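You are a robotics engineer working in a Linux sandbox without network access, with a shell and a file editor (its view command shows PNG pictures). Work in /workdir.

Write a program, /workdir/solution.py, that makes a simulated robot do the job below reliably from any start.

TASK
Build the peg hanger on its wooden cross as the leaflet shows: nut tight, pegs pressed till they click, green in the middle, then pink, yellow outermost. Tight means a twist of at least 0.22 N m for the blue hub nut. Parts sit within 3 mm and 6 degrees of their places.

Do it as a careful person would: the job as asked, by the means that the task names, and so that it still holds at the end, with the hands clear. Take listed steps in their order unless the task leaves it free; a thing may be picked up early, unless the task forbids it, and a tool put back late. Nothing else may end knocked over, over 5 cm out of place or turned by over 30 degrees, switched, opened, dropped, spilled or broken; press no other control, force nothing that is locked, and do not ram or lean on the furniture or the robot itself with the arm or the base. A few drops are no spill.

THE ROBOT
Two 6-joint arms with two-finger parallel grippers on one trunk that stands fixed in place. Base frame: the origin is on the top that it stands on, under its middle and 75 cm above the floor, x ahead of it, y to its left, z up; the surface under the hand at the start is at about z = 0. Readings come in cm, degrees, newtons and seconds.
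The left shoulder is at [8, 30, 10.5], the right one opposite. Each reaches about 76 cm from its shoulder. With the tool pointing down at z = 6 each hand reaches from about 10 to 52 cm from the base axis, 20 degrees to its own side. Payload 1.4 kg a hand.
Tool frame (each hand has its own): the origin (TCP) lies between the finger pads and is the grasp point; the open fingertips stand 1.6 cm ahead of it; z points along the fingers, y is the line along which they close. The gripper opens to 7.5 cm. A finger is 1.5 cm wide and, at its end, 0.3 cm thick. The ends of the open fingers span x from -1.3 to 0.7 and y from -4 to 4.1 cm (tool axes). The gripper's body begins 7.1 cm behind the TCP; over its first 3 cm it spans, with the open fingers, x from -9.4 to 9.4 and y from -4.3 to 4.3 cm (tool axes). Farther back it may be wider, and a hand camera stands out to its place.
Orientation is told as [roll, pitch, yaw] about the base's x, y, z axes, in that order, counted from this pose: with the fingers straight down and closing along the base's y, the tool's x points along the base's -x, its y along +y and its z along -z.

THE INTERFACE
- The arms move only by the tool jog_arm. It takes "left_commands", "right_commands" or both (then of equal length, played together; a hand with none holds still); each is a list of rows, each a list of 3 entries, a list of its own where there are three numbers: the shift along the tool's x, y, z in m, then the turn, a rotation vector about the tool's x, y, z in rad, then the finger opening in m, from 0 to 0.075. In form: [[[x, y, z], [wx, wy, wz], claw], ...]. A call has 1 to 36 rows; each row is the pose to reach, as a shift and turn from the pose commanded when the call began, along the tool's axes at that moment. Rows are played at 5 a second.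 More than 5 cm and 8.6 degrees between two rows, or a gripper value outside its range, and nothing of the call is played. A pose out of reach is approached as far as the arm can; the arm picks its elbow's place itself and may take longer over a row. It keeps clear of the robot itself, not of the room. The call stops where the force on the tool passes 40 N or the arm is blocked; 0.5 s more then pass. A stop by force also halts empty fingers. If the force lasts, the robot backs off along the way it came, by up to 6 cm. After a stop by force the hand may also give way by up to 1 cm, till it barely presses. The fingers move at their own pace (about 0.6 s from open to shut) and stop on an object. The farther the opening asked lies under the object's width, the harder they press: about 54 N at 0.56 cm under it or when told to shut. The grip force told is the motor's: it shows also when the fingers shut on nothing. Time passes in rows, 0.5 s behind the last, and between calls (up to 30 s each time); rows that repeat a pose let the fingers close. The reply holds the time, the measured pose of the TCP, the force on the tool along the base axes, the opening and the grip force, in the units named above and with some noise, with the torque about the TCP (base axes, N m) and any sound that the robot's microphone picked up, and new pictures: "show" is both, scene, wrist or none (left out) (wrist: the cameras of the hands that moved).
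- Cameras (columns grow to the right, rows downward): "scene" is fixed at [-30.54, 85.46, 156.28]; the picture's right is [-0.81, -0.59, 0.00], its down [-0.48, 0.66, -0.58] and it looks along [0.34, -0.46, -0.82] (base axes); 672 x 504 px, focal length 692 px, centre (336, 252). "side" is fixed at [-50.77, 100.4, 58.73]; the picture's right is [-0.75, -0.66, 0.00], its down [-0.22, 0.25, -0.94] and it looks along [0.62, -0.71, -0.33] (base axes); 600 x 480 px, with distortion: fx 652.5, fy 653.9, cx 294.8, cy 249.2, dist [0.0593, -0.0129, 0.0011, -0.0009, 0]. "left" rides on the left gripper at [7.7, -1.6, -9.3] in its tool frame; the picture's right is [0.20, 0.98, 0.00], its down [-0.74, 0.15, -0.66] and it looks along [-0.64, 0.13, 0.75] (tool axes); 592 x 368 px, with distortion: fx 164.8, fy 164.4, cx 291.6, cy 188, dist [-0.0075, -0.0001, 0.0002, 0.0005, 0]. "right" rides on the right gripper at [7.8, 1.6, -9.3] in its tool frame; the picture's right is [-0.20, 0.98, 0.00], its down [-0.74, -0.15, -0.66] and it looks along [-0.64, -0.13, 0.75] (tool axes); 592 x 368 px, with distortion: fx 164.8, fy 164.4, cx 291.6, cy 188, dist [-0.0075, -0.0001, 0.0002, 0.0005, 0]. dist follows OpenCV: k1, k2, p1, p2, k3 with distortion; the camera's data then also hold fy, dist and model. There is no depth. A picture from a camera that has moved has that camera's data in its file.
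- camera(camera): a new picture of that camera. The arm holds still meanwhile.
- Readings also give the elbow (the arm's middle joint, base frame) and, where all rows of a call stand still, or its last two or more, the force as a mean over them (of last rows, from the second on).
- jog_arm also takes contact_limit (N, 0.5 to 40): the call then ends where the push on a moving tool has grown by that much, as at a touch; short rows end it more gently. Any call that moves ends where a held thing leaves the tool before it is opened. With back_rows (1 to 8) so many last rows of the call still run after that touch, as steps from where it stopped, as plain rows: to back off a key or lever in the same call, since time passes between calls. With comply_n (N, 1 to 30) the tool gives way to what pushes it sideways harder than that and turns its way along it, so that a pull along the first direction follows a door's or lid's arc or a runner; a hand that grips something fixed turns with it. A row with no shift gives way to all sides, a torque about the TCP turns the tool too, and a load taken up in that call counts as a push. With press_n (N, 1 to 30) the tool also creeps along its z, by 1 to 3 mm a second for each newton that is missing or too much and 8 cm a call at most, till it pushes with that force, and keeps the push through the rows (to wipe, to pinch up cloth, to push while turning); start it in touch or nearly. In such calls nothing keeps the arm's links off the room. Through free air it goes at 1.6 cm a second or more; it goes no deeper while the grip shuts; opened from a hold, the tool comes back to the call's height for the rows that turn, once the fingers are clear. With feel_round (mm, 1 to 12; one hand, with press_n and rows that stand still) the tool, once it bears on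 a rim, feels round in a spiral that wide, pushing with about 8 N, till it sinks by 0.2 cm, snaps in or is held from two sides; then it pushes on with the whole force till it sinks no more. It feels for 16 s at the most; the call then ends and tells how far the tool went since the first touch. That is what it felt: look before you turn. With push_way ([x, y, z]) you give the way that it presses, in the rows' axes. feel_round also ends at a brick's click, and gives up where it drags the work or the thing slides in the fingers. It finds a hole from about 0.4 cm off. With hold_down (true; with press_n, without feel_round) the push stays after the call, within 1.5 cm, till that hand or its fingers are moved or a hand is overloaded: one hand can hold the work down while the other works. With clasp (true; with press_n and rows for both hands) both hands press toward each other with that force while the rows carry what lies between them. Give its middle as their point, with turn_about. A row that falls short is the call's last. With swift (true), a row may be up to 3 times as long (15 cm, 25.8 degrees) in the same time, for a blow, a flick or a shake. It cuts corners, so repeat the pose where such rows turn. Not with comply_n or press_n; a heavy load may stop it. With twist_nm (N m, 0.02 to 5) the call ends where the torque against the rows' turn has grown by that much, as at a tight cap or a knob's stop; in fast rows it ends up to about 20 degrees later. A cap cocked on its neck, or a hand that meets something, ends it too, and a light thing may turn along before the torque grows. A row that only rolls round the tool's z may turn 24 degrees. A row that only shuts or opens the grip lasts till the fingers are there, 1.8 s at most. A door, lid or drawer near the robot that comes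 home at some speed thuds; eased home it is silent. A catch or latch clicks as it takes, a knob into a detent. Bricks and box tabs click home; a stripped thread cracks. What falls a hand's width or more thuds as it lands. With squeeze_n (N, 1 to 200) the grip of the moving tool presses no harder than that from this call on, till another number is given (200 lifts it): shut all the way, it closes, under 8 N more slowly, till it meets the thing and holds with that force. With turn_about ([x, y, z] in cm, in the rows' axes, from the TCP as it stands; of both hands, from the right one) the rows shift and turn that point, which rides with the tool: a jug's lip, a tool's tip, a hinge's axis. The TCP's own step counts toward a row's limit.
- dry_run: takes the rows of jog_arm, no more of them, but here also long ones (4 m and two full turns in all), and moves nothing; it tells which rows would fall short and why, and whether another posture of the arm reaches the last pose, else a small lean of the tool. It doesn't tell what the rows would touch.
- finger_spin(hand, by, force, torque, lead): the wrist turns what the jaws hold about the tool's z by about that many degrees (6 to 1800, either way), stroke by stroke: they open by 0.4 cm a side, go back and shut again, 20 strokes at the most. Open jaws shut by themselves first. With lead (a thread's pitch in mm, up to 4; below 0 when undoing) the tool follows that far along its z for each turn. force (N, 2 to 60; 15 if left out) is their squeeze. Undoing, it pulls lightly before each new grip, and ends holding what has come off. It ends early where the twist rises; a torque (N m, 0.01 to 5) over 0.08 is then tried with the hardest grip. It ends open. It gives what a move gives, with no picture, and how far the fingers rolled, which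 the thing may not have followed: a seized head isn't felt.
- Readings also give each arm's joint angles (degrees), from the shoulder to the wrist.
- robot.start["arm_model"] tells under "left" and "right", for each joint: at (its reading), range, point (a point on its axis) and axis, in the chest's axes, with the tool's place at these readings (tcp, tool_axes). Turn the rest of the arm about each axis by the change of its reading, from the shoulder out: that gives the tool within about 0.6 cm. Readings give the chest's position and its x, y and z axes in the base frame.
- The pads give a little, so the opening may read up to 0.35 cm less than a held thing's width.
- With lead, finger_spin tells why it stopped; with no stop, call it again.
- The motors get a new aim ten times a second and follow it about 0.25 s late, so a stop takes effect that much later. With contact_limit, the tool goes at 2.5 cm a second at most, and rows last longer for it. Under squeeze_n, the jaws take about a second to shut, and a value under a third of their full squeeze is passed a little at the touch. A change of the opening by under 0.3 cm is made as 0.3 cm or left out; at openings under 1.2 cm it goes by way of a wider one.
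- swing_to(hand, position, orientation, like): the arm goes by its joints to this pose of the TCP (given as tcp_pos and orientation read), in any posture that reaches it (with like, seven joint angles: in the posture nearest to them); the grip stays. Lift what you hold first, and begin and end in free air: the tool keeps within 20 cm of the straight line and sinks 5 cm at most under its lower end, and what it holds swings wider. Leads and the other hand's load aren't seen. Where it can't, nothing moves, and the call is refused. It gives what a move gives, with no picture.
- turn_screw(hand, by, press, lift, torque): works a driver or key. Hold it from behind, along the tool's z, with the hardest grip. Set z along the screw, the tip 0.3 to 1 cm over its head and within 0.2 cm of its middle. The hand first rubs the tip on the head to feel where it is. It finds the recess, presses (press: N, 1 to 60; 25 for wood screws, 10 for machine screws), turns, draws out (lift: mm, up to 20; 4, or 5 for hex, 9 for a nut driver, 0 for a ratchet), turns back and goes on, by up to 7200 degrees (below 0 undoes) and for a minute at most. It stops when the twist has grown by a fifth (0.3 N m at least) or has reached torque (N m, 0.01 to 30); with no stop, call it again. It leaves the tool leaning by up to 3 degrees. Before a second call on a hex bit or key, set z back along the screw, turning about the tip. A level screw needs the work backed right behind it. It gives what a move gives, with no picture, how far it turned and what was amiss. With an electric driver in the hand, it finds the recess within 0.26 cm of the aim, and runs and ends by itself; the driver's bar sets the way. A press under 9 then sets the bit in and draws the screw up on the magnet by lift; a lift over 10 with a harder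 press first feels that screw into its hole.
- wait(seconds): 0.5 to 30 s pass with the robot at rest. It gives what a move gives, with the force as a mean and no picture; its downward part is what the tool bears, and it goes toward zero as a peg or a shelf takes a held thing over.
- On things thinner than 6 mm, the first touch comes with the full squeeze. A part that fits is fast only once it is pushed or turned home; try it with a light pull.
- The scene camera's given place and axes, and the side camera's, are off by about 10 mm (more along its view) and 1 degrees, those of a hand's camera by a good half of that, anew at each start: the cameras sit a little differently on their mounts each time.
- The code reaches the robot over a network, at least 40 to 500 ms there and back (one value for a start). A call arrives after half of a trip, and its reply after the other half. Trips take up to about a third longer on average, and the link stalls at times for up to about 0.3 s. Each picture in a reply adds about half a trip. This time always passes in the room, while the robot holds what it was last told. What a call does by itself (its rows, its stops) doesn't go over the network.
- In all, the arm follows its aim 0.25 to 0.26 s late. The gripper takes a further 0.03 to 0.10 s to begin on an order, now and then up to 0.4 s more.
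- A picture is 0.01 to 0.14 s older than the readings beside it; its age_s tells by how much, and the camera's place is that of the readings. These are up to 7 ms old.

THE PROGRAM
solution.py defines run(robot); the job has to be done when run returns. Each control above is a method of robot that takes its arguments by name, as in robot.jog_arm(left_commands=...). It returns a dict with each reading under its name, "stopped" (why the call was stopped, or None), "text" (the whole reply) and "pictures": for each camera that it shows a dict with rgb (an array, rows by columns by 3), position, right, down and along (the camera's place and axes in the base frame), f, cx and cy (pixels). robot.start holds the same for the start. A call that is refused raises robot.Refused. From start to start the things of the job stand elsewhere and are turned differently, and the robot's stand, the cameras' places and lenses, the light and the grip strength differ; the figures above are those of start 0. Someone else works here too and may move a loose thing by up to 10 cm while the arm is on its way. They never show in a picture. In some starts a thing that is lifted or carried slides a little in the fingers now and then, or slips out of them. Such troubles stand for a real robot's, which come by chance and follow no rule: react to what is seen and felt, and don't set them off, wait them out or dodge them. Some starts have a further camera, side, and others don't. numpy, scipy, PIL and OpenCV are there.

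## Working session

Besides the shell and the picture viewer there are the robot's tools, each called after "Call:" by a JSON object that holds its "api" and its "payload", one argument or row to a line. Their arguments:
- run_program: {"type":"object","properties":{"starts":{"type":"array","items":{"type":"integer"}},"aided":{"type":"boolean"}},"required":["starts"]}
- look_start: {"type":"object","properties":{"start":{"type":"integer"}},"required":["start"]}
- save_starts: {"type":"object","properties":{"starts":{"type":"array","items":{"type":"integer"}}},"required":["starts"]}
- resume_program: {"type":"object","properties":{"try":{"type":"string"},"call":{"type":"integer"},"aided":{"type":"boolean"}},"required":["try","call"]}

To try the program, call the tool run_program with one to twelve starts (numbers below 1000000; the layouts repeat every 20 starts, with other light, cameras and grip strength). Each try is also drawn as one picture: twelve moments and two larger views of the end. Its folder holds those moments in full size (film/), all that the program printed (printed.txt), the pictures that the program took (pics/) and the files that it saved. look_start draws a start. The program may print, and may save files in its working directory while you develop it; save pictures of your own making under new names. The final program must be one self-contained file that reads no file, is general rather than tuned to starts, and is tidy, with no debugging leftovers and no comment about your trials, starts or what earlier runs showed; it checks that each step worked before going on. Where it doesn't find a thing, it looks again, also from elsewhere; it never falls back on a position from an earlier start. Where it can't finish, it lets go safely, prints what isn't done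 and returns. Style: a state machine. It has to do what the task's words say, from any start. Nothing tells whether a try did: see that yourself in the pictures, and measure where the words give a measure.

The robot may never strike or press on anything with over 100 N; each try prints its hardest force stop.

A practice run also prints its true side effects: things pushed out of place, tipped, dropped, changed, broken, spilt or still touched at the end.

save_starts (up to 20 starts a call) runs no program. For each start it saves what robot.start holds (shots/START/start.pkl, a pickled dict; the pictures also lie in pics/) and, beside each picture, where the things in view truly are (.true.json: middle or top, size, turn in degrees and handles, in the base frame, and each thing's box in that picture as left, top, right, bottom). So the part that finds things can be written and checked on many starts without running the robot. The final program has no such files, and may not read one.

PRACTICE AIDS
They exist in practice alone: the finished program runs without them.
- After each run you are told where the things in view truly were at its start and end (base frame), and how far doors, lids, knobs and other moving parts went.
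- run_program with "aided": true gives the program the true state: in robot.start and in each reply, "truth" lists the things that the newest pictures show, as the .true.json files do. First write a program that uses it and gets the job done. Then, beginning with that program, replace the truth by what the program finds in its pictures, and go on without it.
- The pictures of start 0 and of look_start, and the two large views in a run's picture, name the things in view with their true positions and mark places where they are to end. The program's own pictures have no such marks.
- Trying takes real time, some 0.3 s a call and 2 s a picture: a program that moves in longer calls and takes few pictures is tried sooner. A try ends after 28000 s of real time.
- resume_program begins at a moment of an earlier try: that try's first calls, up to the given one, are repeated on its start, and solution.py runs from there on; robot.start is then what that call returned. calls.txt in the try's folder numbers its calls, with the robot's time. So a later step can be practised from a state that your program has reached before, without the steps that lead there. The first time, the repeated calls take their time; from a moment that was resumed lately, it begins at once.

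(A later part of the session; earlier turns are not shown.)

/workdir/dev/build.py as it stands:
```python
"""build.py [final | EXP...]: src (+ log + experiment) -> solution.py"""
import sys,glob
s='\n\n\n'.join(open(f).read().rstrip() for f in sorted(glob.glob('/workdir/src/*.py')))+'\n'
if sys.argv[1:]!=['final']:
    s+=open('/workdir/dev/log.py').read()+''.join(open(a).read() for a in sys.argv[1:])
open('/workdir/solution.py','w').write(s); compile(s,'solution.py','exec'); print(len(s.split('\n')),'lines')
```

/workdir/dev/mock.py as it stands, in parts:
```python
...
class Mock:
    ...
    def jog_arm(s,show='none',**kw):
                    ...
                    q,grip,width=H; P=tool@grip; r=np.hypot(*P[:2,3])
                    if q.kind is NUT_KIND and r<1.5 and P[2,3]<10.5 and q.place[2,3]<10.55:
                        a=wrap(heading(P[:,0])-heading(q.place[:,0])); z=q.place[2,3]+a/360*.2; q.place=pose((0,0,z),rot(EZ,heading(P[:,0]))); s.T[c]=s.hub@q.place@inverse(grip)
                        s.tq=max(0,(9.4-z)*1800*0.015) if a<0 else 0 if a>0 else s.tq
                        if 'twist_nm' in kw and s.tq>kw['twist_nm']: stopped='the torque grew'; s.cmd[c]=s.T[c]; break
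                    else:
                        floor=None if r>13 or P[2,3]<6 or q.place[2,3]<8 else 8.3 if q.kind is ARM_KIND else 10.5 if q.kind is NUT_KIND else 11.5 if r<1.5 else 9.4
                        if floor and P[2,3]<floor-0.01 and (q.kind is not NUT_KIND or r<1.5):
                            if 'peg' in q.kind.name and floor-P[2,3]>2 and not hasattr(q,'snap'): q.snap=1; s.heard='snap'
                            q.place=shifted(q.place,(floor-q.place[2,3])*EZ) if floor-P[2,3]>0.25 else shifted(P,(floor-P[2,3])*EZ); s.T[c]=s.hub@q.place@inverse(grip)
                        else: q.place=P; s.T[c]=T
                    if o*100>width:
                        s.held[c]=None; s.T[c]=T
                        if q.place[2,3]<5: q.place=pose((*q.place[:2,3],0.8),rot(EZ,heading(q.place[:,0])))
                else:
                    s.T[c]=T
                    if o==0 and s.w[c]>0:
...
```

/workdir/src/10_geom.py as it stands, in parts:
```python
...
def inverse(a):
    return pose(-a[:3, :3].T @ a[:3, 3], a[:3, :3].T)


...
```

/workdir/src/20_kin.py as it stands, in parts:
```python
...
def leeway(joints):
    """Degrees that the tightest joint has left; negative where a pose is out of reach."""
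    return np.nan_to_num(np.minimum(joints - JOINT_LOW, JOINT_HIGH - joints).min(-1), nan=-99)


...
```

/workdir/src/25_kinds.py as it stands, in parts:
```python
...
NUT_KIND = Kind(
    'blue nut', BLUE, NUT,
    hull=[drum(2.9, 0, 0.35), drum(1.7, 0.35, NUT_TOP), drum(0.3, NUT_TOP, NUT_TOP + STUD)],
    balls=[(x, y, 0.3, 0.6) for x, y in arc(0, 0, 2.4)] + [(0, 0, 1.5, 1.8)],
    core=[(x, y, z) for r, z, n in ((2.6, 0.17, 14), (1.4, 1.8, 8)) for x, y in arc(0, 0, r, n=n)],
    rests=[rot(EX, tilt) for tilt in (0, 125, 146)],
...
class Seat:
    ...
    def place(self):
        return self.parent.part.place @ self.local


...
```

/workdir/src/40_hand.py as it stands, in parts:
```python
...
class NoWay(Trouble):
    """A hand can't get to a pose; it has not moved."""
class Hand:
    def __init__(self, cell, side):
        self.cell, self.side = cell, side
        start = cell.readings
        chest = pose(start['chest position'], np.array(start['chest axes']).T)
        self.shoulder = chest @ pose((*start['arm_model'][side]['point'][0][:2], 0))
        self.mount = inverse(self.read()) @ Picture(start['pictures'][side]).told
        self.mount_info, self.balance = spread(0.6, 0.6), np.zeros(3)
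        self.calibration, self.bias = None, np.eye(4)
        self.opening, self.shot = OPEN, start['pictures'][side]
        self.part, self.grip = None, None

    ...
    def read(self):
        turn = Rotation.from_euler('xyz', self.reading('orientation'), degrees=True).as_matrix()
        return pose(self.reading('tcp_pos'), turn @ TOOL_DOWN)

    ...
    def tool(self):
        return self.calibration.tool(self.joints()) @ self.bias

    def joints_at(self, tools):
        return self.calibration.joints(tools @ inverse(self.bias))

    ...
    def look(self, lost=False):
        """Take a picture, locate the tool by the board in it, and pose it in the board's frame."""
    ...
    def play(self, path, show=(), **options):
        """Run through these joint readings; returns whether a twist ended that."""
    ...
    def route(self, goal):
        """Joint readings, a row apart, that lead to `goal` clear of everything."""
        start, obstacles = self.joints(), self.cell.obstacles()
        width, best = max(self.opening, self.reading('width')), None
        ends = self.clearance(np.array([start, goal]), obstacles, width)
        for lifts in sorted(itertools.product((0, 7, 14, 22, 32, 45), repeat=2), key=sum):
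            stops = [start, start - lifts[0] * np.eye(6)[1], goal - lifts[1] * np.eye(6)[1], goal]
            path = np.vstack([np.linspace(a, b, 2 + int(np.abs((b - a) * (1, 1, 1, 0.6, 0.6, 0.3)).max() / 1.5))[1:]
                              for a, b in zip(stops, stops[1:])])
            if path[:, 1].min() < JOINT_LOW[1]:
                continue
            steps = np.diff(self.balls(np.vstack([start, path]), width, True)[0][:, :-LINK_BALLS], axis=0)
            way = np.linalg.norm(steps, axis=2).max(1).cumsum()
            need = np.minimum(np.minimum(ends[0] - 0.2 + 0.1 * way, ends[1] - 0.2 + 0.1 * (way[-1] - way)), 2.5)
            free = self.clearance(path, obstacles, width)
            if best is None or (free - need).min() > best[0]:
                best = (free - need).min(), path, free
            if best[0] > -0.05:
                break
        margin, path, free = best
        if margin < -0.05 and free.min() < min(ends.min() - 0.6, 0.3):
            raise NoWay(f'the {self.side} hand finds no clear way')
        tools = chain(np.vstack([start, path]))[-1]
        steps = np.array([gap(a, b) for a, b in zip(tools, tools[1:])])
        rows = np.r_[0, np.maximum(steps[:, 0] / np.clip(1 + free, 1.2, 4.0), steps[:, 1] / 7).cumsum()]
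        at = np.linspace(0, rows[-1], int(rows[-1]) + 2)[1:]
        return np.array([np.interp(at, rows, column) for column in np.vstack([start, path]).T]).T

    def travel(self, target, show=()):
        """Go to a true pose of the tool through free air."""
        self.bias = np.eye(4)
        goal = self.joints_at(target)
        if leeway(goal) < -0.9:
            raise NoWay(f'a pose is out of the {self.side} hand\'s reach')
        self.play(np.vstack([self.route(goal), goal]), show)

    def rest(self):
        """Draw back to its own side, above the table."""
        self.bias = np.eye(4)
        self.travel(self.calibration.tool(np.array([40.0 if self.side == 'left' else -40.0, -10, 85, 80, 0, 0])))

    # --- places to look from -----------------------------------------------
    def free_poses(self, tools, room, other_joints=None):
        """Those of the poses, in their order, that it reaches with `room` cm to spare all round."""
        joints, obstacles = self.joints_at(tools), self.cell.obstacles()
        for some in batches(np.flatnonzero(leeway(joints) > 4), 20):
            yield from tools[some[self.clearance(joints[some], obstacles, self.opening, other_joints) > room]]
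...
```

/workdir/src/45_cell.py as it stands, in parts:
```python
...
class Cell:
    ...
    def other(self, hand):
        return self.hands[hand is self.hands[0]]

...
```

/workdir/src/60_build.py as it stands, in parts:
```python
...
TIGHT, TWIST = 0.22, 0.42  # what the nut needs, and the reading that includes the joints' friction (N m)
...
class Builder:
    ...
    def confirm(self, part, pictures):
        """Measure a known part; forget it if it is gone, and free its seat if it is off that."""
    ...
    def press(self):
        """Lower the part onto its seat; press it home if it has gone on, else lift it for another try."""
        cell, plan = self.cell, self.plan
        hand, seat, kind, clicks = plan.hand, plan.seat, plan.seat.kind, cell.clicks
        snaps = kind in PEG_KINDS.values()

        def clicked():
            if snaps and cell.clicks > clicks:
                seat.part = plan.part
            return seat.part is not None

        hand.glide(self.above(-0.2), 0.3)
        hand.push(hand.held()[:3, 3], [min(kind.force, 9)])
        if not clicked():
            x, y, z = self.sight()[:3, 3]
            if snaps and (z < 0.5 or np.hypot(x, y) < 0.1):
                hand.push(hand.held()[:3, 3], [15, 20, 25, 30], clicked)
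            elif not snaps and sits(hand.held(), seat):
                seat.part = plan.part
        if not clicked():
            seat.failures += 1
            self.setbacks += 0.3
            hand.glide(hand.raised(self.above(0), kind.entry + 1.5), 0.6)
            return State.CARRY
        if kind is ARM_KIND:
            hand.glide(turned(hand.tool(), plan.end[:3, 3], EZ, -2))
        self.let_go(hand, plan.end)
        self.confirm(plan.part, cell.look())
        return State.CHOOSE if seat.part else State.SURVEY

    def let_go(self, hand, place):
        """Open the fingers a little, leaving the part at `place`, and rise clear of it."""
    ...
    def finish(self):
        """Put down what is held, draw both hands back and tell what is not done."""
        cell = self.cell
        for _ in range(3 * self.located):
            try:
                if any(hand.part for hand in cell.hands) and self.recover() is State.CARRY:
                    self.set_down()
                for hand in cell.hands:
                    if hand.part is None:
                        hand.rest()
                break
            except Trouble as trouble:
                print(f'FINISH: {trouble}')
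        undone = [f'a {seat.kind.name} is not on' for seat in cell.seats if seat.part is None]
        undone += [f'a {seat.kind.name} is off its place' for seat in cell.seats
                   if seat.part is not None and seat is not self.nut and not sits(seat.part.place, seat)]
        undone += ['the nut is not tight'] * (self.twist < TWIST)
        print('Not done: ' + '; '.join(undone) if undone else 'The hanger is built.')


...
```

```bash
cd /workdir; python - <<'E'
import re
def sub(f,a,b,n=1):
    s=open(f).read(); assert s.count(a)>=1,(f,a); open(f,'w').write(s.replace(a,b) if n==0 else s.replace(a,b,n))
sub('src/40_hand.py','''        for lifts in sorted(itertools.product((0, 7, 14, 22, 32, 45), repeat=2), key=sum):
            stops = [start, start - lifts[0] * np.eye(6)[1], goal - lifts[1] * np.eye(6)[1], goal]
''','''        lifts = sorted(itertools.product((0, 7, 14, 22, 32, 45), repeat=2), key=sum)
        for via, (first, last) in itertools.product(([], [self.home]), lifts):
            stops = [start, start - first * np.eye(6)[1], *via, goal - last * np.eye(6)[1], goal]
''')
sub('src/40_hand.py','''    def travel(self, target, show=()):
        """Go to a true pose of the tool through free air."""
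        self.bias = np.eye(4)
        goal = self.joints_at(target)
        if leeway(goal) < -0.9:
            raise NoWay(f'a pose is out of the {self.side} hand\\'s reach')
        self.play(np.vstack([self.route(goal), goal]), show)

    def rest(self):
        """Draw back to its own side, above the table."""
        self.bias = np.eye(4)
        self.travel(self.calibration.tool(np.array([40.0 if self.side == 'left' else -40.0, -10, 85, 80, 0, 0])))
''','''    def travel(self, target, show=()):
        """Go to a true pose of the tool through free air; the other hand makes way if it has to."""
        self.bias = np.eye(4)
        goal = self.joints_at(target)
        if leeway(goal) < -0.9:
            raise NoWay(f'a pose is out of the {self.side} hand\\'s reach')
        try:
            path = self.route(goal)
        except NoWay:
            self.cell.other(self).rest()
            path = self.route(goal)
        self.play(np.vstack([path, goal]), show)

    def rest(self):
        """Draw back to its own side, above the table."""
        self.bias = np.eye(4)
        self.play(self.route(self.home))
''')
sub('src/40_hand.py','''        self.mount = inverse(self.read())''','''        self.home = np.array([40.0 if side == 'left' else -40.0, -10, 85, 80, 0, 0])
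        self.mount = inverse(self.read())''')
sub('src/60_build.py',"""        undone += ['the nut is not tight'] * (self.twist < TWIST)
""","""        undone += ['the nut is not tight'] if self.twist < TWIST else []
""")
sub('src/60_build.py',"""        self.let_go(hand, plan.end)
        self.confirm(plan.part, cell.look())""","""        self.let_go(hand, seat.place() if kind is NUT_KIND else plan.end)
        self.confirm(plan.part, cell.look())""")
sub('dev/mock.py',"floor-P[2,3]>2 and","floor-P[2,3]>0.8 and")
E
python dev/build.py dev/s1.py; cat dev/s1.py; free -m
```

```text
1941 lines
def experiment(b):
    b.locate(); b.survey()
               total        used        free      shared  buff/cache   available
Mem:            3984         463        3224          13         519        3521
Swap:              0           0           0
```

Call:
{"api": "run_program", "payload": {
  "starts": [1,2,3,4,5,6,13,15],
  "aided": true
}}

```text
start 1: the program ran to its end; ended at 86 s after 15 calls; force stops 0; side effects: none; picture: runs/009_start1/film.png
truly, at the start (base frame, cm): white hanger arm middle [33.2, 27.0, 2.7], turned 0.0 degrees; white hanger arm middle [40.2, 36.1, 2.2], turned 145.0 degrees; white hanger arm middle [37.6, 44.7, 1.8], turned 6.0 degrees; white hanger arm middle [22.1, 46.1, 1.6], turned 143.0 degrees; blue hub nut middle [18.7, 27.1, 2.3], turned -59.0 degrees; green hanger peg middle [36.5, -16.0, 4.5], turned -90.0 degrees; pink hanger peg middle [22.5, -10.0, 4.5], turned -90.0 degrees; pink hanger peg middle [22.5, -22.0, 4.5], turned -90.0 degrees; pink hanger peg middle [29.5, -16.0, 4.5], turned -90.0 degrees; pink hanger peg middle [36.5, -22.0, 4.5], turned -90.0 degrees; yellow hanger peg middle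 [22.5, -16.0, 4.5], turned -90.0 degrees; yellow hanger peg middle [29.5, -10.0, 4.5], turned -90.0 degrees; yellow hanger peg middle [29.5, -22.0, 4.5], turned -90.0 degrees; yellow hanger peg middle [36.5, -10.0, 4.5], turned -90.0 degrees; pale blue wash basin middle [53.0, -43.7, 5.0], turned -90.0 degrees; small orange t-shirt middle [52.9, -44.6, 3.6], its own corners (two of the hem, then the upper outer ends) [[61.5, -43.2, 0.6], [53.7, -45.0, 0.5], [48.1, -34.7, 0.5], [58.6, -52.0, 0.5]], the middle of its top edge [43.9, -41.8, 0.6], 21% lying open
truly, at the end (base frame, cm): white hanger arm middle [33.2, 27.0, 2.7], turned 0.0 degrees; white hanger arm middle [40.2, 36.1, 2.2], turned 145.0 degrees; white hanger arm middle [37.6, 44.7, 1.8], turned 6.0 degrees; white hanger arm middle [22.1, 46.1, 1.6], turned 143.0 degrees; blue hub nut middle [18.7, 27.1, 2.3], turned -59.0 degrees; green hanger peg middle [36.5, -16.0, 4.5], turned -90.0 degrees; pink hanger peg middle [22.5, -10.0, 4.5], turned -90.0 degrees; pink hanger peg middle [22.5, -22.0, 4.5], turned -90.0 degrees; pink hanger peg middle [29.5, -16.0, 4.5], turned -90.0 degrees; pink hanger peg middle [36.5, -22.0, 4.5], turned -90.0 degrees; yellow hanger peg middle [22.5, -16.0, 4.5], turned -90.0 degrees; yellow hanger peg middle [29.5, -10.0, 4.5], turned -90.0 degrees; yellow hanger peg middle [29.5, -22.0, 4.5], turned -90.0 degrees; yellow hanger peg middle [36.5, -10.0, 4.5], turned -90.0 degrees; blue hanger hub middle [30.0, 9.0, 5.9], turned -90.0 degrees; peg hanger board middle [30.0, 9.0, 4.1], turned -90.0 degrees
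LOCATE n=0 t=0 cpu=1 
SURVEY n=3 t=14 cpu=9 
      hub [-0.01  0.01  5.91] y-0.0 t0.0 | off [-30.01  -8.99   0.01] y-90.0 t0 
      white arm [10.21 27.12  2.37] y144.5 t6.6 | off [-11.89 -18.98   0.77] y143.0 t9 
      white arm [ 3.12 18.02  2.74] y0.2 t1.0 | off [-30.08  -8.98   0.04] y0.0 t0 
      white arm [-7.89 37.07  1.77] y143.4 t6.2 | off [-29.99  -9.03   0.17] y143.0 t9 
      white arm [ 7.63 35.7   1.91] y6.1 t11.1 | off [-14.47 -10.4    0.31] y143.0 t9 
      blue nut [-11.3   18.05   2.27] y-101.2 t0.5 | off [-30.    -9.05  -0.03] y-59.0 t0 
      green peg [  6.49 -25.03   4.51] y-90.1 t0.6 | off [-30.01  -9.03   0.01] y-90.0 t0 
      pink peg [ -7.5  -19.     4.55] y-92.3 t0.9 | off [-30.     3.     0.05] y-90.0 t0 
      pink peg [ -0.51 -25.03   4.52] y-91.6 t0.2 | off [-23.01  -3.03   0.02] y-90.0 t0 
      pink peg [ -7.5  -31.     4.56] y91.4 t0.4 | off [-30.    -9.     0.06] y-90.0 t0 
      yellow peg [  6.52 -18.97   4.44] y-89.9 t0.4 | off [-15.98  -2.97  -0.06] y-90.0 t0 
      yellow peg [ -7.48 -25.03   4.55] y-91.9 t1.3 | off [-29.98  -9.03   0.05] y-90.0 t0 
      yellow peg [ -0.52 -19.01   4.54] y-92.2 t0.3 | off [-23.02  -3.01   0.04] y-90.0 t0 
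      yellow peg [ -0.38 -31.08   4.29] y-79.6 t1.3 | off [-22.88 -15.08  -0.21] y-90.0 t0 
      pink peg [  6.49 -31.07   4.53] y-90.1 t0.3 | off [-16.01  -9.07   0.03] y-90.0 t0 
END t=86 calls=15 cpu=52 rss=262 setbacks=0.0

start 2: the program ran to its end; ended at 92 s after 15 calls; force stops 0; side effects: none; picture: runs/009_start2/film.png
truly, at the start (base frame, cm): white hanger arm middle [33.2, 22.0, 2.7], turned 0.0 degrees; white hanger arm middle [21.0, 26.1, 1.8], turned -124.0 degrees; white hanger arm middle [42.6, 31.1, 1.8], turned 130.0 degrees; white hanger arm middle [29.0, 36.8, 2.6], turned -10.0 degrees; blue hub nut middle [31.7, 46.5, 1.5], turned 82.0 degrees; green hanger peg middle [36.5, -21.0, 4.5], turned -90.0 degrees; pink hanger peg middle [22.5, -15.0, 4.5], turned -90.0 degrees; pink hanger peg middle [22.5, -27.0, 4.5], turned -90.0 degrees; pink hanger peg middle [29.5, -21.0, 4.5], turned -90.0 degrees; pink hanger peg middle [36.5, -27.0, 4.5], turned -90.0 degrees; yellow hanger peg middle [22.5, -21.0, 4.5], turned -90.0 degrees; yellow hanger peg middle [29.5, -15.0, 4.5], turned -90.0 degrees; yellow hanger peg middle [29.5, -27.0, 4.5], turned -90.0 degrees; yellow hanger peg middle [36.5, -15.0, 4.5], turned -90.0 degrees; pale blue wash basin middle [53.0, -48.7, 5.0], turned -90.0 degrees; small orange t-shirt middle [52.9, -49.6, 3.6], its own corners (two of the hem, then the upper outer ends) [[61.5, -48.2, 0.6], [53.7, -50.0, 0.5], [48.1, -39.7, 0.5], [58.6, -57.0, 0.5]], the middle of its top edge [43.9, -46.8, 0.6], 21% lying open
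truly, at the end (base frame, cm): white hanger arm middle [33.2, 22.0, 2.7], turned 0.0 degrees; white hanger arm middle [21.0, 26.1, 1.8], turned -124.0 degrees; white hanger arm middle [42.6, 31.1, 1.8], turned 130.0 degrees; white hanger arm middle [29.0, 36.8, 2.6], turned -10.0 degrees; blue hub nut middle [31.7, 46.5, 1.5], turned 82.0 degrees; green hanger peg middle [36.5, -21.0, 4.5], turned -90.0 degrees; pink hanger peg middle [22.5, -15.0, 4.5], turned -90.0 degrees; pink hanger peg middle [22.5, -27.0, 4.5], turned -90.0 degrees; pink hanger peg middle [29.5, -21.0, 4.5], turned -90.0 degrees; pink hanger peg middle [36.5, -27.0, 4.5], turned -90.0 degrees; yellow hanger peg middle [22.5, -21.0, 4.5], turned -90.0 degrees; yellow hanger peg middle [29.5, -15.0, 4.5], turned -90.0 degrees; yellow hanger peg middle [29.5, -27.0, 4.5], turned -90.0 degrees; yellow hanger peg middle [36.5, -15.0, 4.5], turned -90.0 degrees; blue hanger hub middle [30.0, 4.0, 5.9], turned -90.0 degrees; peg hanger board middle [30.0, 4.0, 4.1], turned -90.0 degrees
LOCATE n=0 t=0 cpu=1 
SURVEY n=3 t=15 cpu=10 
      hub [-0.02  0.01  5.91] y0.0 t0.0 | off [-30.02  -3.99   0.01] y-90.0 t0 
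      white arm [12.62 27.16  1.89] y129.6 t0.9 | off [-8.38  1.06  0.09] y-124.0 t0 
      white arm [-1.02 32.84  2.73] y-10.5 t10.8 | off [-22.02   6.74   0.93] y-124.0 t0 
      white arm [-8.92 22.04  1.  ] y-124.3 t174.8 | off [-29.92  -4.06  -0.8 ] y-124.0 t0 
      white arm [ 3.13 17.99  2.73] y-0.1 t0.5 | off [-17.87  -8.11   0.93] y-124.0 t0 
      blue nut [ 1.7  42.45  1.58] y-74.1 t0.6 | off [-30.    -4.05   0.08] y82.0 t0 
      green peg [  6.51 -25.04   4.49] y90.4 t0.8 | off [-29.99  -4.04  -0.01] y-90.0 t0 
      pink peg [ -7.5  -18.98   4.53] y89.8 t0.9 | off [-30.    -3.98   0.03] y-90.0 t0 
      pink peg [ -0.54 -25.05   4.59] y87.9 t0.6 | off [-23.04   1.95   0.09] y-90.0 t0 
      pink peg [ -7.51 -30.99   4.56] y-89.4 t0.7 | off [-30.01  -3.99   0.06] y-90.0 t0 
      yellow peg [  6.51 -18.97   4.48] y89.0 t0.3 | off [-15.99   2.03  -0.02] y-90.0 t0 
      yellow peg [ -0.52 -19.02   4.55] y-91.1 t0.3 | off [-23.02   1.98   0.05] y-90.0 t0 
      yellow peg [ -7.48 -25.03   4.58] y92.1 t0.5 | off [-29.98  -4.03   0.08] y-90.0 t0 
      yellow peg [ -0.42 -31.09   4.4 ] y103.5 t0.7 | off [-22.92 -10.09  -0.1 ] y-90.0 t0 
      pink peg [  6.52 -31.07   4.52] y-88.5 t0.3 | off [-15.98  -4.07   0.02] y-90.0 t0 
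END t=92 calls=15 cpu=52 rss=260 setbacks=0.0

start 3: the program ran to its end; ended at 35 s after 9 calls; force stops 0; side effects: none; picture: runs/009_start3/film.png
truly, at the start (base frame, cm): white hanger arm middle [26.2, 27.5, 1.8], turned -167.0 degrees; white hanger arm middle [27.4, 41.3, 1.8], turned -79.0 degrees; white hanger arm middle [44.2, 31.1, 2.4], turned 0.0 degrees; white hanger arm middle [26.1, 33.1, 1.8], turned -177.0 degrees; blue hub nut middle [43.6, 49.3, 1.5], turned -32.0 degrees; green hanger peg middle [41.5, -16.0, 4.5], turned -90.0 degrees; pink hanger peg middle [27.5, -10.0, 4.5], turned -90.0 degrees; pink hanger peg middle [27.5, -22.0, 4.5], turned -90.0 degrees; pink hanger peg middle [34.5, -16.0, 4.5], turned -90.0 degrees; pink hanger peg middle [41.5, -22.0, 4.5], turned -90.0 degrees; yellow hanger peg middle [27.5, -16.0, 4.5], turned -90.0 degrees; yellow hanger peg middle [34.5, -10.0, 4.5], turned -90.0 degrees; yellow hanger peg middle [34.5, -22.0, 4.5], turned -90.0 degrees; yellow hanger peg middle [41.5, -10.0, 4.5], turned -90.0 degrees; blue hanger hub middle [35.0, 9.0, 5.9], turned -90.0 degrees; peg hanger board middle [35.0, 9.0, 4.1], turned -90.0 degrees
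truly, at the end (base frame, cm): white hanger arm middle [26.2, 27.5, 1.8], turned -167.0 degrees; white hanger arm middle [27.4, 41.3, 1.8], turned -79.0 degrees; white hanger arm middle [44.2, 31.1, 2.4], turned 0.0 degrees; white hanger arm middle [26.1, 33.1, 1.8], turned -177.0 degrees; blue hub nut middle [43.6, 49.3, 1.5], turned -32.0 degrees; green hanger peg middle [41.5, -16.0, 4.5], turned -90.0 degrees; pink hanger peg middle [27.5, -10.0, 4.5], turned -90.0 degrees; pink hanger peg middle [27.5, -22.0, 4.5], turned -90.0 degrees; pink hanger peg middle [34.5, -16.0, 4.5], turned -90.0 degrees; pink hanger peg middle [41.5, -22.0, 4.5], turned -90.0 degrees; yellow hanger peg middle [27.5, -16.0, 4.5], turned -90.0 degrees; yellow hanger peg middle [34.5, -10.0, 4.5], turned -90.0 degrees; yellow hanger peg middle [34.5, -22.0, 4.5], turned -90.0 degrees; yellow hanger peg middle [41.5, -10.0, 4.5], turned -90.0 degrees; blue hanger hub middle [35.0, 9.0, 5.9], turned -90.0 degrees; peg hanger board middle [35.0, 9.0, 4.1], turned -90.0 degrees
LOCATE n=0 t=0 cpu=1 
SURVEY n=3 t=14 cpu=10 
      hub [-0.  -0.   5.9] y0.0 t0.0 | off [-0. -0.  0.] y-90.0 t0 
      white arm [-7.66 32.37  2.21] y-79.3 t6.4 | off [-0.06  0.07  0.41] y-79.0 t0 
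      white arm [ 9.18 22.08  2.46] y-0.2 t8.5 | off [-0.02 -0.02  0.06] y0.0 t8 
      white arm [-8.86 24.18  1.89] y-176.9 t8.3 | off [0.04 0.08 0.09] y-177.0 t0 
      white arm [-8.74 18.01  1.57] y-167.2 t77.7 | off [ 0.06 -0.49 -0.23] y-167.0 t0 
      blue nut [ 8.7  40.35  1.46] y56.6 t0.5 | off [ 0.1   0.05 -0.04] y-32.0 t0 
      green peg [  6.48 -25.03   4.58] y-88.1 t0.9 | off [-0.02 -0.03  0.08] y-90.0 t0 
      pink peg [ -7.48 -19.     4.53] y88.9 t0.7 | off [0.02 0.   0.03] y-90.0 t0 
      pink peg [ -0.52 -25.04   4.59] y-90.7 t0.2 | off [-0.02 -0.04  0.09] y-90.0 t0 
      pink peg [ -7.48 -31.     4.58] y-87.8 t0.6 | off [ 0.02 -0.    0.08] y-90.0 t0 
      pink peg [  6.49 -31.06   4.56] y-89.0 t1.3 | off [-0.01 -0.06  0.06] y-90.0 t0 
      yellow peg [  6.53 -18.96   4.46] y90.5 t0.4 | off [ 0.03  0.04 -0.04] y-90.0 t0 
      yellow peg [ -0.51 -19.02   4.54] y91.3 t0.0 | off [-0.01 -0.02  0.04] y-90.0 t0 
      yellow peg [ -7.49 -25.02   4.54] y-91.0 t0.6 | off [ 0.01 -0.02  0.04] y-90.0 t0 
      yellow peg [ -0.4  -31.02   4.2 ] y-93.6 t0.5 | off [ 0.1  -0.02 -0.3 ] y-90.0 t0 
END t=34 calls=9 cpu=37 rss=259 setbacks=0.0

start 4: the program ran to its end; ended at 112 s after 18 calls; force stops 0; side effects: none; picture: runs/009_start4/film.png
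truly, at the start (base frame, cm): white hanger arm middle [33.2, 17.0, 2.7], turned 0.0 degrees; white hanger arm middle [14.5, 31.1, 0.7], turned 92.0 degrees; white hanger arm middle [33.2, 26.0, 2.7], turned 0.0 degrees; white hanger arm middle [33.0, 34.5, 1.8], turned 12.0 degrees; blue hub nut middle [20.1, 17.3, 2.3], turned 55.0 degrees; green hanger peg middle [36.5, -26.0, 4.5], turned -90.0 degrees; pink hanger peg middle [22.5, -20.0, 4.5], turned -90.0 degrees; pink hanger peg middle [22.5, -32.0, 4.5], turned -90.0 degrees; pink hanger peg middle [29.5, -26.0, 4.5], turned -90.0 degrees; pink hanger peg middle [36.5, -32.0, 4.5], turned -90.0 degrees; yellow hanger peg middle [22.5, -26.0, 4.5], turned -90.0 degrees; yellow hanger peg middle [29.5, -20.0, 4.5], turned -90.0 degrees; yellow hanger peg middle [29.5, -32.0, 4.5], turned -90.0 degrees; yellow hanger peg middle [36.5, -20.0, 4.5], turned -90.0 degrees; pale blue wash basin middle [53.0, -53.7, 5.0], turned -90.0 degrees; small orange t-shirt middle [52.9, -54.6, 3.6], its own corners (two of the hem, then the upper outer ends) [[61.5, -53.2, 0.6], [53.7, -55.0, 0.5], [48.1, -44.7, 0.5], [58.6, -62.0, 0.5]], the middle of its top edge [43.9, -51.8, 0.6], 21% lying open
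truly, at the end (base frame, cm): white hanger arm middle [33.2, 17.0, 2.7], turned 0.0 degrees; white hanger arm middle [14.5, 31.1, 0.7], turned 92.0 degrees; white hanger arm middle [33.2, 26.0, 2.7], turned 0.0 degrees; white hanger arm middle [33.0, 34.5, 1.8], turned 12.0 degrees; blue hub nut middle [20.1, 17.3, 2.3], turned 55.0 degrees; green hanger peg middle [36.5, -26.0, 4.5], turned -90.0 degrees; pink hanger peg middle [22.5, -20.0, 4.5], turned -90.0 degrees; pink hanger peg middle [22.5, -32.0, 4.5], turned -90.0 degrees; pink hanger peg middle [29.5, -26.0, 4.5], turned -90.0 degrees; pink hanger peg middle [36.5, -32.0, 4.5], turned -90.0 degrees; yellow hanger peg middle [22.5, -26.0, 4.5], turned -90.0 degrees; yellow hanger peg middle [29.5, -20.0, 4.5], turned -90.0 degrees; yellow hanger peg middle [29.5, -32.0, 4.5], turned -90.0 degrees; yellow hanger peg middle [36.5, -20.0, 4.5], turned -90.0 degrees; blue hanger hub middle [30.0, -1.0, 5.9], turned -90.0 degrees; peg hanger board middle [30.0, -1.0, 4.1], turned -90.0 degrees
LOCATE n=0 t=0 cpu=1 
SURVEY n=3 t=14 cpu=10 
      hub [-0.01 -0.01  5.91] y0.0 t0.0 | off [-30.01   0.99   0.01] y-90.0 t0 
      white arm [ 3.13 26.99  2.76] y-0.0 t1.0 | off [-11.37  -4.11   2.06] y92.0 t90 
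      white arm [ 3.12 17.99  2.74] y-0.1 t0.9 | off [-11.38 -13.11   2.04] y92.0 t90 
      blue nut [-9.92 18.18  2.41] y-175.7 t4.7 | off [-30.02   0.88   0.11] y55.0 t0 
      green peg [  6.51 -25.01   4.48] y-91.4 t0.7 | off [-29.99   0.99  -0.02] y-90.0 t0 
      pink peg [ -7.49 -19.01   4.57] y-88.9 t0.1 | off [-29.99   0.99   0.07] y-90.0 t0 
      pink peg [ -0.5  -25.     4.53] y87.0 t0.4 | off [-23.    -5.     0.03] y-90.0 t0 
      pink peg [ -7.52 -31.02   4.47] y-91.4 t0.8 | off [-30.02   0.98  -0.03] y-90.0 t0 
      pink peg [  6.51 -31.03   4.55] y90.2 t0.4 | off [-15.99   0.97   0.05] y-90.0 t0 
      yellow peg [ -0.52 -19.01   4.53] y89.3 t0.3 | off [-23.02   6.99   0.03] y-90.0 t0 
      yellow peg [ -7.52 -25.02   4.49] y-88.5 t0.2 | off [-30.02   0.98  -0.01] y-90.0 t0 
      yellow peg [ -0.46 -31.04   4.53] y92.3 t0.8 | off [-22.96  -5.04   0.03] y-90.0 t0 
      yellow peg [  6.48 -19.01   4.52] y89.4 t0.2 | off [-16.02   6.99   0.02] y-90.0 t0 
      white arm [ 2.96 35.45  1.9 ] y11.7 t2.9 | off [-11.54   4.35   1.2 ] y92.0 t90 
      white arm [-15.5   32.1    0.76] y92.4 t90.2 | off [-30.     1.     0.06] y92.0 t90 
END t=112 calls=18 cpu=67 rss=260 setbacks=0.0

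start 5: the program ran to its end; ended at 33 s after 9 calls; force stops 0; side effects: none; picture: runs/009_start5/film.png
truly, at the start (base frame, cm): white hanger arm middle [38.2, 27.0, 2.7], turned 0.0 degrees; white hanger arm middle [31.0, 32.0, 2.3], turned -11.0 degrees; white hanger arm middle [38.2, 36.0, 2.7], turned 0.0 degrees; white hanger arm middle [47.5, 40.8, 1.9], turned -170.0 degrees; blue hub nut middle [26.4, 39.2, 2.3], turned -141.0 degrees; green hanger peg middle [41.5, -16.0, 4.5], turned -90.0 degrees; pink hanger peg middle [27.5, -10.0, 4.5], turned -90.0 degrees; pink hanger peg middle [27.5, -22.0, 4.5], turned -90.0 degrees; pink hanger peg middle [34.5, -16.0, 4.5], turned -90.0 degrees; pink hanger peg middle [41.5, -22.0, 4.5], turned -90.0 degrees; yellow hanger peg middle [27.5, -16.0, 4.5], turned -90.0 degrees; yellow hanger peg middle [34.5, -10.0, 4.5], turned -90.0 degrees; yellow hanger peg middle [34.5, -22.0, 4.5], turned -90.0 degrees; yellow hanger peg middle [41.5, -10.0, 4.5], turned -90.0 degrees; blue hanger hub middle [35.0, 9.0, 5.9], turned -90.0 degrees; peg hanger board middle [35.0, 9.0, 4.1], turned -90.0 degrees
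truly, at the end (base frame, cm): white hanger arm middle [38.2, 27.0, 2.7], turned 0.0 degrees; white hanger arm middle [31.0, 32.0, 2.3], turned -11.0 degrees; white hanger arm middle [38.2, 36.0, 2.7], turned 0.0 degrees; white hanger arm middle [47.5, 40.8, 1.9], turned -170.0 degrees; blue hub nut middle [26.4, 39.2, 2.3], turned -141.0 degrees; green hanger peg middle [41.5, -16.0, 4.5], turned -90.0 degrees; pink hanger peg middle [27.5, -10.0, 4.5], turned -90.0 degrees; pink hanger peg middle [27.5, -22.0, 4.5], turned -90.0 degrees; pink hanger peg middle [34.5, -16.0, 4.5], turned -90.0 degrees; pink hanger peg middle [41.5, -22.0, 4.5], turned -90.0 degrees; yellow hanger peg middle [27.5, -16.0, 4.5], turned -90.0 degrees; yellow hanger peg middle [34.5, -10.0, 4.5], turned -90.0 degrees; yellow hanger peg middle [34.5, -22.0, 4.5], turned -90.0 degrees; yellow hanger peg middle [41.5, -10.0, 4.5], turned -90.0 degrees; blue hanger hub middle [35.0, 9.0, 5.9], turned -90.0 degrees; peg hanger board middle [35.0, 9.0, 4.1], turned -90.0 degrees
LOCATE n=0 t=0 cpu=1 
SURVEY n=3 t=13 cpu=10 
      hub [-0.   -0.    5.91] y-0.0 t0.0 | off [-0.   -0.    0.01] y-90.0 t0 
      white arm [-4.07 22.99  2.38] y-11.0 t6.2 | off [-0.07 -0.01  0.08] y-11.0 t6 
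      white arm [ 3.11 17.99  2.77] y0.0 t1.4 | off [-0.09 -0.01  0.07] y0.0 t0 
      white arm [ 3.18 27.06  2.69] y0.1 t2.2 | off [-0.02  0.06 -0.01] y0.0 t0 
      white arm [12.6  31.9   1.95] y-170.3 t7.7 | off [0.1  0.1  0.05] y-170.0 t8 
      blue nut [-8.58 30.22  2.22] y5.1 t1.2 | off [ 0.02  0.02 -0.08] y-141.0 t0 
      green peg [  6.46 -25.03   4.53] y91.0 t1.1 | off [-0.04 -0.03  0.03] y-90.0 t0 
      pink peg [ -7.48 -19.     4.53] y89.4 t1.1 | off [0.02 0.   0.03] y-90.0 t0 
      pink peg [ -0.53 -25.05   4.56] y-91.1 t0.3 | off [-0.03 -0.05  0.06] y-90.0 t0 
      pink peg [ -7.5  -31.02   4.53] y-89.3 t2.3 | off [ 0.   -0.02  0.03] y-90.0 t0 
      pink peg [  6.5  -31.05   4.47] y83.4 t2.2 | off [ 0.   -0.05 -0.03] y-90.0 t0 
      yellow peg [  6.53 -18.98   4.44] y-88.4 t0.4 | off [ 0.03  0.02 -0.06] y-90.0 t0 
      yellow peg [ -0.51 -19.     4.55] y-88.0 t1.1 | off [-0.01 -0.    0.05] y-90.0 t0 
      yellow peg [ -7.5  -25.01   4.54] y89.7 t0.2 | off [ 0.   -0.01  0.04] y-90.0 t0 
      yellow peg [ -0.45 -31.01   4.22] y-90.9 t0.2 | off [ 0.05 -0.01 -0.28] y-90.0 t0 
END t=33 calls=9 cpu=42 rss=265 setbacks=0.0

start 6: the program ran to its end; ended at 81 s after 14 calls; force stops 0; side effects: none; picture: runs/009_start6/film.png
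truly, at the start (base frame, cm): white hanger arm middle [33.2, 12.0, 2.7], turned 0.0 degrees; white hanger arm middle [33.2, 16.5, 2.7], turned 0.0 degrees; white hanger arm middle [24.7, 15.6, 1.8], turned -85.0 degrees; white hanger arm middle [32.2, 23.9, 2.3], turned -62.0 degrees; blue hub nut middle [17.9, 19.5, 2.3], turned 111.0 degrees; green hanger peg middle [36.5, -31.0, 4.5], turned -90.0 degrees; pink hanger peg middle [22.5, -25.0, 4.5], turned -90.0 degrees; pink hanger peg middle [22.5, -37.0, 4.5], turned -90.0 degrees; pink hanger peg middle [29.5, -31.0, 4.5], turned -90.0 degrees; pink hanger peg middle [36.5, -37.0, 4.5], turned -90.0 degrees; yellow hanger peg middle [22.5, -31.0, 4.5], turned -90.0 degrees; yellow hanger peg middle [29.5, -25.0, 4.5], turned -90.0 degrees; yellow hanger peg middle [29.5, -37.0, 4.5], turned -90.0 degrees; yellow hanger peg middle [36.5, -25.0, 4.5], turned -90.0 degrees; blue hanger hub middle [30.0, -6.0, 5.9], turned -90.0 degrees; peg hanger board middle [30.0, -6.0, 4.1], turned -90.0 degrees
truly, at the end (base frame, cm): white hanger arm middle [33.2, 12.0, 2.7], turned 0.0 degrees; white hanger arm middle [33.2, 16.5, 2.7], turned 0.0 degrees; white hanger arm middle [24.7, 15.6, 1.8], turned -85.0 degrees; white hanger arm middle [32.2, 23.9, 2.3], turned -62.0 degrees; blue hub nut middle [17.9, 19.5, 2.3], turned 111.0 degrees; green hanger peg middle [36.5, -31.0, 4.5], turned -90.0 degrees; pink hanger peg middle [22.5, -25.0, 4.5], turned -90.0 degrees; pink hanger peg middle [22.5, -37.0, 4.5], turned -90.0 degrees; pink hanger peg middle [29.5, -31.0, 4.5], turned -90.0 degrees; pink hanger peg middle [36.5, -37.0, 4.5], turned -90.0 degrees; yellow hanger peg middle [22.5, -31.0, 4.5],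 turned -90.0 degrees; yellow hanger peg middle [29.5, -25.0, 4.5], turned -90.0 degrees; yellow hanger peg middle [29.5, -37.0, 4.5], turned -90.0 degrees; yellow hanger peg middle [36.5, -25.0, 4.5], turned -90.0 degrees; blue hanger hub middle [30.0, -6.0, 5.9], turned -90.0 degrees; peg hanger board middle [30.0, -6.0, 4.1], turned -90.0 degrees
LOCATE n=0 t=0 cpu=1 
SURVEY n=3 t=14 cpu=11 
    measure 14 pink peg sup 0.31/142 [  7.41 -31.41   3.2 ] y111.5 t19.3 | off [ 0.91 -0.41 -1.3 ] y-90.0 t0
      hub [-0.02 -0.02  5.91] y0.0 t0.0 | off [-0.02 -0.02  0.01] y-90.0 t0 
      white arm [-5.3  21.6   1.91] y-85.3 t7.2 | off [-0.   -0.    0.11] y-85.0 t0 
      white arm [ 3.12 18.    2.76] y-0.3 t0.7 | off [-0.08 -0.    0.06] y0.0 t0 
      green peg [  6.52 -25.     4.44] y90.9 t0.6 | off [ 0.02 -0.   -0.06] y-90.0 t0 
      pink peg [ -7.51 -19.02   4.55] y90.9 t0.1 | off [-0.01 -0.02  0.05] y-90.0 t0 
      pink peg [ -7.51 -30.99   4.5 ] y88.4 t0.5 | off [-0.01  0.01 -0.  ] y-90.0 t0 
      yellow peg [ -0.49 -19.01   4.53] y89.7 t0.5 | off [ 0.01 -0.01  0.03] y-90.0 t0 
      yellow peg [ -7.5 -25.    4.5] y-88.7 t0.2 | off [-0. -0. -0.] y-90.0 t0 
      yellow peg [  6.49 -19.02   4.55] y88.8 t0.7 | off [-0.01 -0.02  0.05] y-90.0 t0 
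      white arm [ 2.12 29.93  2.49] y-61.7 t10.3 | off [-0.08  0.03  0.19] y-62.0 t11 
      white arm [ 3.13 22.54  2.82] y-0.1 t9.2 | off [-0.07  0.04  0.12] y0.0 t0 
      blue nut [-12.16  25.39   2.27] y-18.6 t3.4 | off [-0.06 -0.11 -0.03] y111.0 t0 
      pink peg [ -0.42 -25.04   4.48] y-83.5 t1.9 | off [ 0.08 -0.04 -0.02] y-90.0 t0 
      pink peg [  6.52 -31.06   4.49] y91.1 t0.5 | off [ 0.02 -0.06 -0.01] y-90.0 t0 
      yellow peg [ -0.48 -31.05   4.54] y91.7 t0.9 | off [ 0.02 -0.05  0.04] y-90.0 t0 
END t=81 calls=14 cpu=82 rss=259 setbacks=0.0

start 13: the program ran to its end; ended at 39 s after 9 calls; force stops 0; side effects: none; picture: runs/009_start13/film.png
truly, at the start (base frame, cm): white hanger arm middle [31.2, 34.4, 1.8], turned -121.0 degrees; white hanger arm middle [42.3, 54.2, 1.4], turned -54.0 degrees; white hanger arm middle [35.2, 52.9, 1.8], turned -101.0 degrees; white hanger arm middle [28.8, 48.9, 1.8], turned 83.0 degrees; blue hub nut middle [19.9, 41.0, 2.0], turned -170.0 degrees; green hanger peg middle [41.5, -11.0, 4.5], turned -90.0 degrees; pink hanger peg middle [27.5, -5.0, 4.5], turned -90.0 degrees; pink hanger peg middle [27.5, -17.0, 4.5], turned -90.0 degrees; pink hanger peg middle [34.5, -11.0, 4.5], turned -90.0 degrees; pink hanger peg middle [41.5, -17.0, 4.5], turned -90.0 degrees; yellow hanger peg middle [27.5, -11.0, 4.5], turned -90.0 degrees; yellow hanger peg middle [34.5, -5.0, 4.5], turned -90.0 degrees; yellow hanger peg middle [34.5, -17.0, 4.5], turned -90.0 degrees; yellow hanger peg middle [41.5, -5.0, 4.5], turned -90.0 degrees; small orange t-shirt middle [57.9, -39.6, 3.6], its own corners (two of the hem, then the upper outer ends) [[66.5, -38.2, 0.6], [58.7, -40.0, 0.5],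 [53.1, -29.7, 0.5], [63.6, -47.0, 0.5]], the middle of its top edge [48.9, -36.8, 0.6], 21% lying open; pale blue wash basin middle [58.0, -38.7, 5.0], turned -90.0 degrees
truly, at the end (base frame, cm): white hanger arm middle [31.2, 34.4, 1.8], turned -121.0 degrees; white hanger arm middle [42.3, 54.2, 1.4], turned -54.0 degrees; white hanger arm middle [35.2, 52.9, 1.8], turned -101.0 degrees; white hanger arm middle [28.8, 48.9, 1.8], turned 83.0 degrees; blue hub nut middle [19.9, 41.0, 2.0], turned -170.0 degrees; green hanger peg middle [41.5, -11.0, 4.5], turned -90.0 degrees; pink hanger peg middle [27.5, -5.0, 4.5], turned -90.0 degrees; pink hanger peg middle [27.5, -17.0, 4.5], turned -90.0 degrees; pink hanger peg middle [34.5, -11.0, 4.5], turned -90.0 degrees; pink hanger peg middle [41.5, -17.0, 4.5], turned -90.0 degrees; yellow hanger peg middle [27.5, -11.0, 4.5], turned -90.0 degrees; yellow hanger peg middle [34.5, -5.0, 4.5], turned -90.0 degrees; yellow hanger peg middle [34.5, -17.0, 4.5], turned -90.0 degrees; yellow hanger peg middle [41.5, -5.0, 4.5], turned -90.0 degrees; blue hanger hub middle [35.0, 14.0, 5.9], turned -90.0 degrees; peg hanger board middle [35.0, 14.0, 4.1], turned -90.0 degrees
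LOCATE n=0 t=0 cpu=1 
SURVEY n=3 t=16 cpu=10 
      hub [0.  0.  5.9] y-0.0 t0.0 | off [-35. -14.  -0.] y-90.0 t0 
      white arm [-3.79 20.47  1.84] y-121.3 t10.4 | off [-34.99 -13.93   0.04] y-121.0 t0 
      white arm [-6.19 35.05  1.92] y83.5 t2.8 | off [-37.39   0.65   0.12] y-121.0 t0 
      white arm [ 7.2  40.21  1.54] y-54.5 t4.2 | off [-21.6   -8.69  -0.26] y83.0 t0 
      white arm [ 0.09 38.94  2.08] y-101.2 t21.6 | off [-28.71  -9.96   0.28] y83.0 t0 
      blue nut [-15.19  27.     1.98] y43.0 t12.0 | off [-35.09 -14.    -0.02] y-170.0 t10 
      green peg [  6.49 -25.03   4.51] y96.0 t0.7 | off [-35.01 -14.03   0.01] y-90.0 t0 
      pink peg [ -7.49 -19.     4.53] y88.1 t0.7 | off [-34.99  -2.     0.03] y-90.0 t0 
      pink peg [ -0.52 -25.05   4.56] y89.8 t0.7 | off [-28.02  -8.05   0.06] y-90.0 t0 
      pink peg [ -7.48 -31.04   4.55] y93.5 t0.6 | off [-34.98 -14.04   0.05] y-90.0 t0 
      pink peg [  6.45 -31.04   4.56] y-90.1 t1.0 | off [-21.05 -14.04   0.06] y-90.0 t0 
      yellow peg [  6.53 -18.98   4.45] y-89.4 t0.2 | off [-20.97  -7.98  -0.05] y-90.0 t0 
      yellow peg [ -0.51 -19.03   4.55] y-90.4 t0.3 | off [-28.01  -8.03   0.05] y-90.0 t0 
      yellow peg [ -7.49 -25.02   4.54] y-89.4 t0.4 | off [-34.99 -14.02   0.04] y-90.0 t0 
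      yellow peg [ -0.5  -31.02   4.49] y-90.0 t0.5 | off [-28.   -20.02  -0.01] y-90.0 t0 
END t=38 calls=9 cpu=38 rss=260 setbacks=0.0

start 15: the program ran to its end; ended at 86 s after 14 calls; force stops 0; side effects: none; picture: runs/009_start15/film.png
truly, at the start (base frame, cm): white hanger arm middle [33.2, 12.0, 2.7], turned 0.0 degrees; white hanger arm middle [35.4, 27.6, 1.4], turned -88.0 degrees; white hanger arm middle [20.0, 28.5, 1.8], turned 112.0 degrees; white hanger arm middle [15.4, 14.2, 1.6], turned -122.0 degrees; blue hub nut middle [28.8, 32.1, 1.9], turned 165.0 degrees; green hanger peg middle [36.5, -31.0, 4.5], turned -90.0 degrees; pink hanger peg middle [22.5, -25.0, 4.5], turned -90.0 degrees; pink hanger peg middle [22.5, -37.0, 4.5], turned -90.0 degrees; pink hanger peg middle [29.5, -31.0, 4.5], turned -90.0 degrees; pink hanger peg middle [36.5, -37.0, 4.5], turned -90.0 degrees; yellow hanger peg middle [22.5, -31.0, 4.5], turned -90.0 degrees; yellow hanger peg middle [29.5, -25.0, 4.5], turned -90.0 degrees; yellow hanger peg middle [29.5, -37.0, 4.5], turned -90.0 degrees; yellow hanger peg middle [36.5, -25.0, 4.5], turned -90.0 degrees; blue hanger hub middle [30.0, -6.0, 5.9], turned -90.0 degrees; peg hanger leaflet middle [56.5, -9.5, 13.3], turned -91.0 degrees
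truly, at the end (base frame, cm): white hanger arm middle [33.2, 12.0, 2.7], turned 0.0 degrees; white hanger arm middle [35.4, 27.6, 1.4], turned -88.0 degrees; white hanger arm middle [20.0, 28.5, 1.8], turned 112.0 degrees; white hanger arm middle [15.4, 14.2, 1.6], turned -122.0 degrees; blue hub nut middle [28.8, 32.1, 1.9], turned 165.0 degrees; green hanger peg middle [36.5, -31.0, 4.5], turned -90.0 degrees; pink hanger peg middle [22.5, -25.0, 4.5], turned -90.0 degrees; pink hanger peg middle [22.5, -37.0, 4.5], turned -90.0 degrees; pink hanger peg middle [29.5, -31.0, 4.5], turned -90.0 degrees; pink hanger peg middle [36.5, -37.0, 4.5], turned -90.0 degrees; yellow hanger peg middle [22.5, -31.0, 4.5], turned -90.0 degrees; yellow hanger peg middle [29.5, -25.0, 4.5], turned -90.0 degrees; yellow hanger peg middle [29.5, -37.0, 4.5], turned -90.0 degrees; yellow hanger peg middle [36.5, -25.0, 4.5], turned -90.0 degrees; blue hanger hub middle [30.0, -6.0, 5.9], turned -90.0 degrees; peg hanger board middle [30.0, -6.0, 4.1], turned -90.0 degrees
LOCATE n=0 t=0 cpu=1 
SURVEY n=3 t=14 cpu=10 
      hub [-0.01 -0.02  5.92] y0.0 t0.0 | off [-0.01 -0.02  0.02] y-90.0 t0 
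      white arm [ 3.13 17.99  2.74] y-0.1 t0.3 | off [-0.07 -0.01  0.04] y0.0 t0 
      white arm [ 5.38 33.56  1.46] y-88.3 t90.8 | off [-0.02 -0.04  0.06] y-88.0 t90 
      white arm [-10.03  34.5    1.83] y112.4 t0.8 | off [-0.03  0.    0.03] y112.0 t0 
      blue nut [-1.21 38.13  1.96] y129.1 t8.8 | off [-0.01  0.03  0.06] y165.0 t9 
      green peg [  6.52 -25.     4.47] y-90.1 t0.5 | off [ 0.02  0.   -0.03] y-90.0 t0 
      pink peg [ -7.51 -19.     4.56] y91.9 t0.1 | off [-0.01 -0.    0.06] y-90.0 t0 
      pink peg [ -0.5  -25.02   4.52] y88.0 t0.9 | off [-0.   -0.02  0.02] y-90.0 t0 
      yellow peg [ -0.51 -18.98   4.54] y-90.7 t0.2 | off [-0.01  0.02  0.04] y-90.0 t0 
      yellow peg [  6.47 -18.99   4.55] y-89.9 t0.5 | off [-0.03  0.01  0.05] y-90.0 t0 
      yellow peg [ -7.52 -24.99   4.45] y90.3 t0.7 | off [-0.02  0.01 -0.05] y-90.0 t0 
      yellow peg [ -0.48 -31.05   4.5 ] y-86.8 t0.3 | off [ 0.02 -0.05  0.  ] y-90.0 t0 
      white arm [-14.56  20.19   1.62] y-121.5 t10.0 | off [ 0.04 -0.01  0.02] y-122.0 t10 
      pink peg [ -7.52 -31.     4.47] y-91.0 t0.4 | off [-0.02 -0.   -0.03] y-90.0 t0 
      pink peg [  6.53 -31.08   4.52] y91.4 t0.3 | off [ 0.03 -0.08  0.02] y-90.0 t0 
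END t=85 calls=14 cpu=57 rss=260 setbacks=0.0
```

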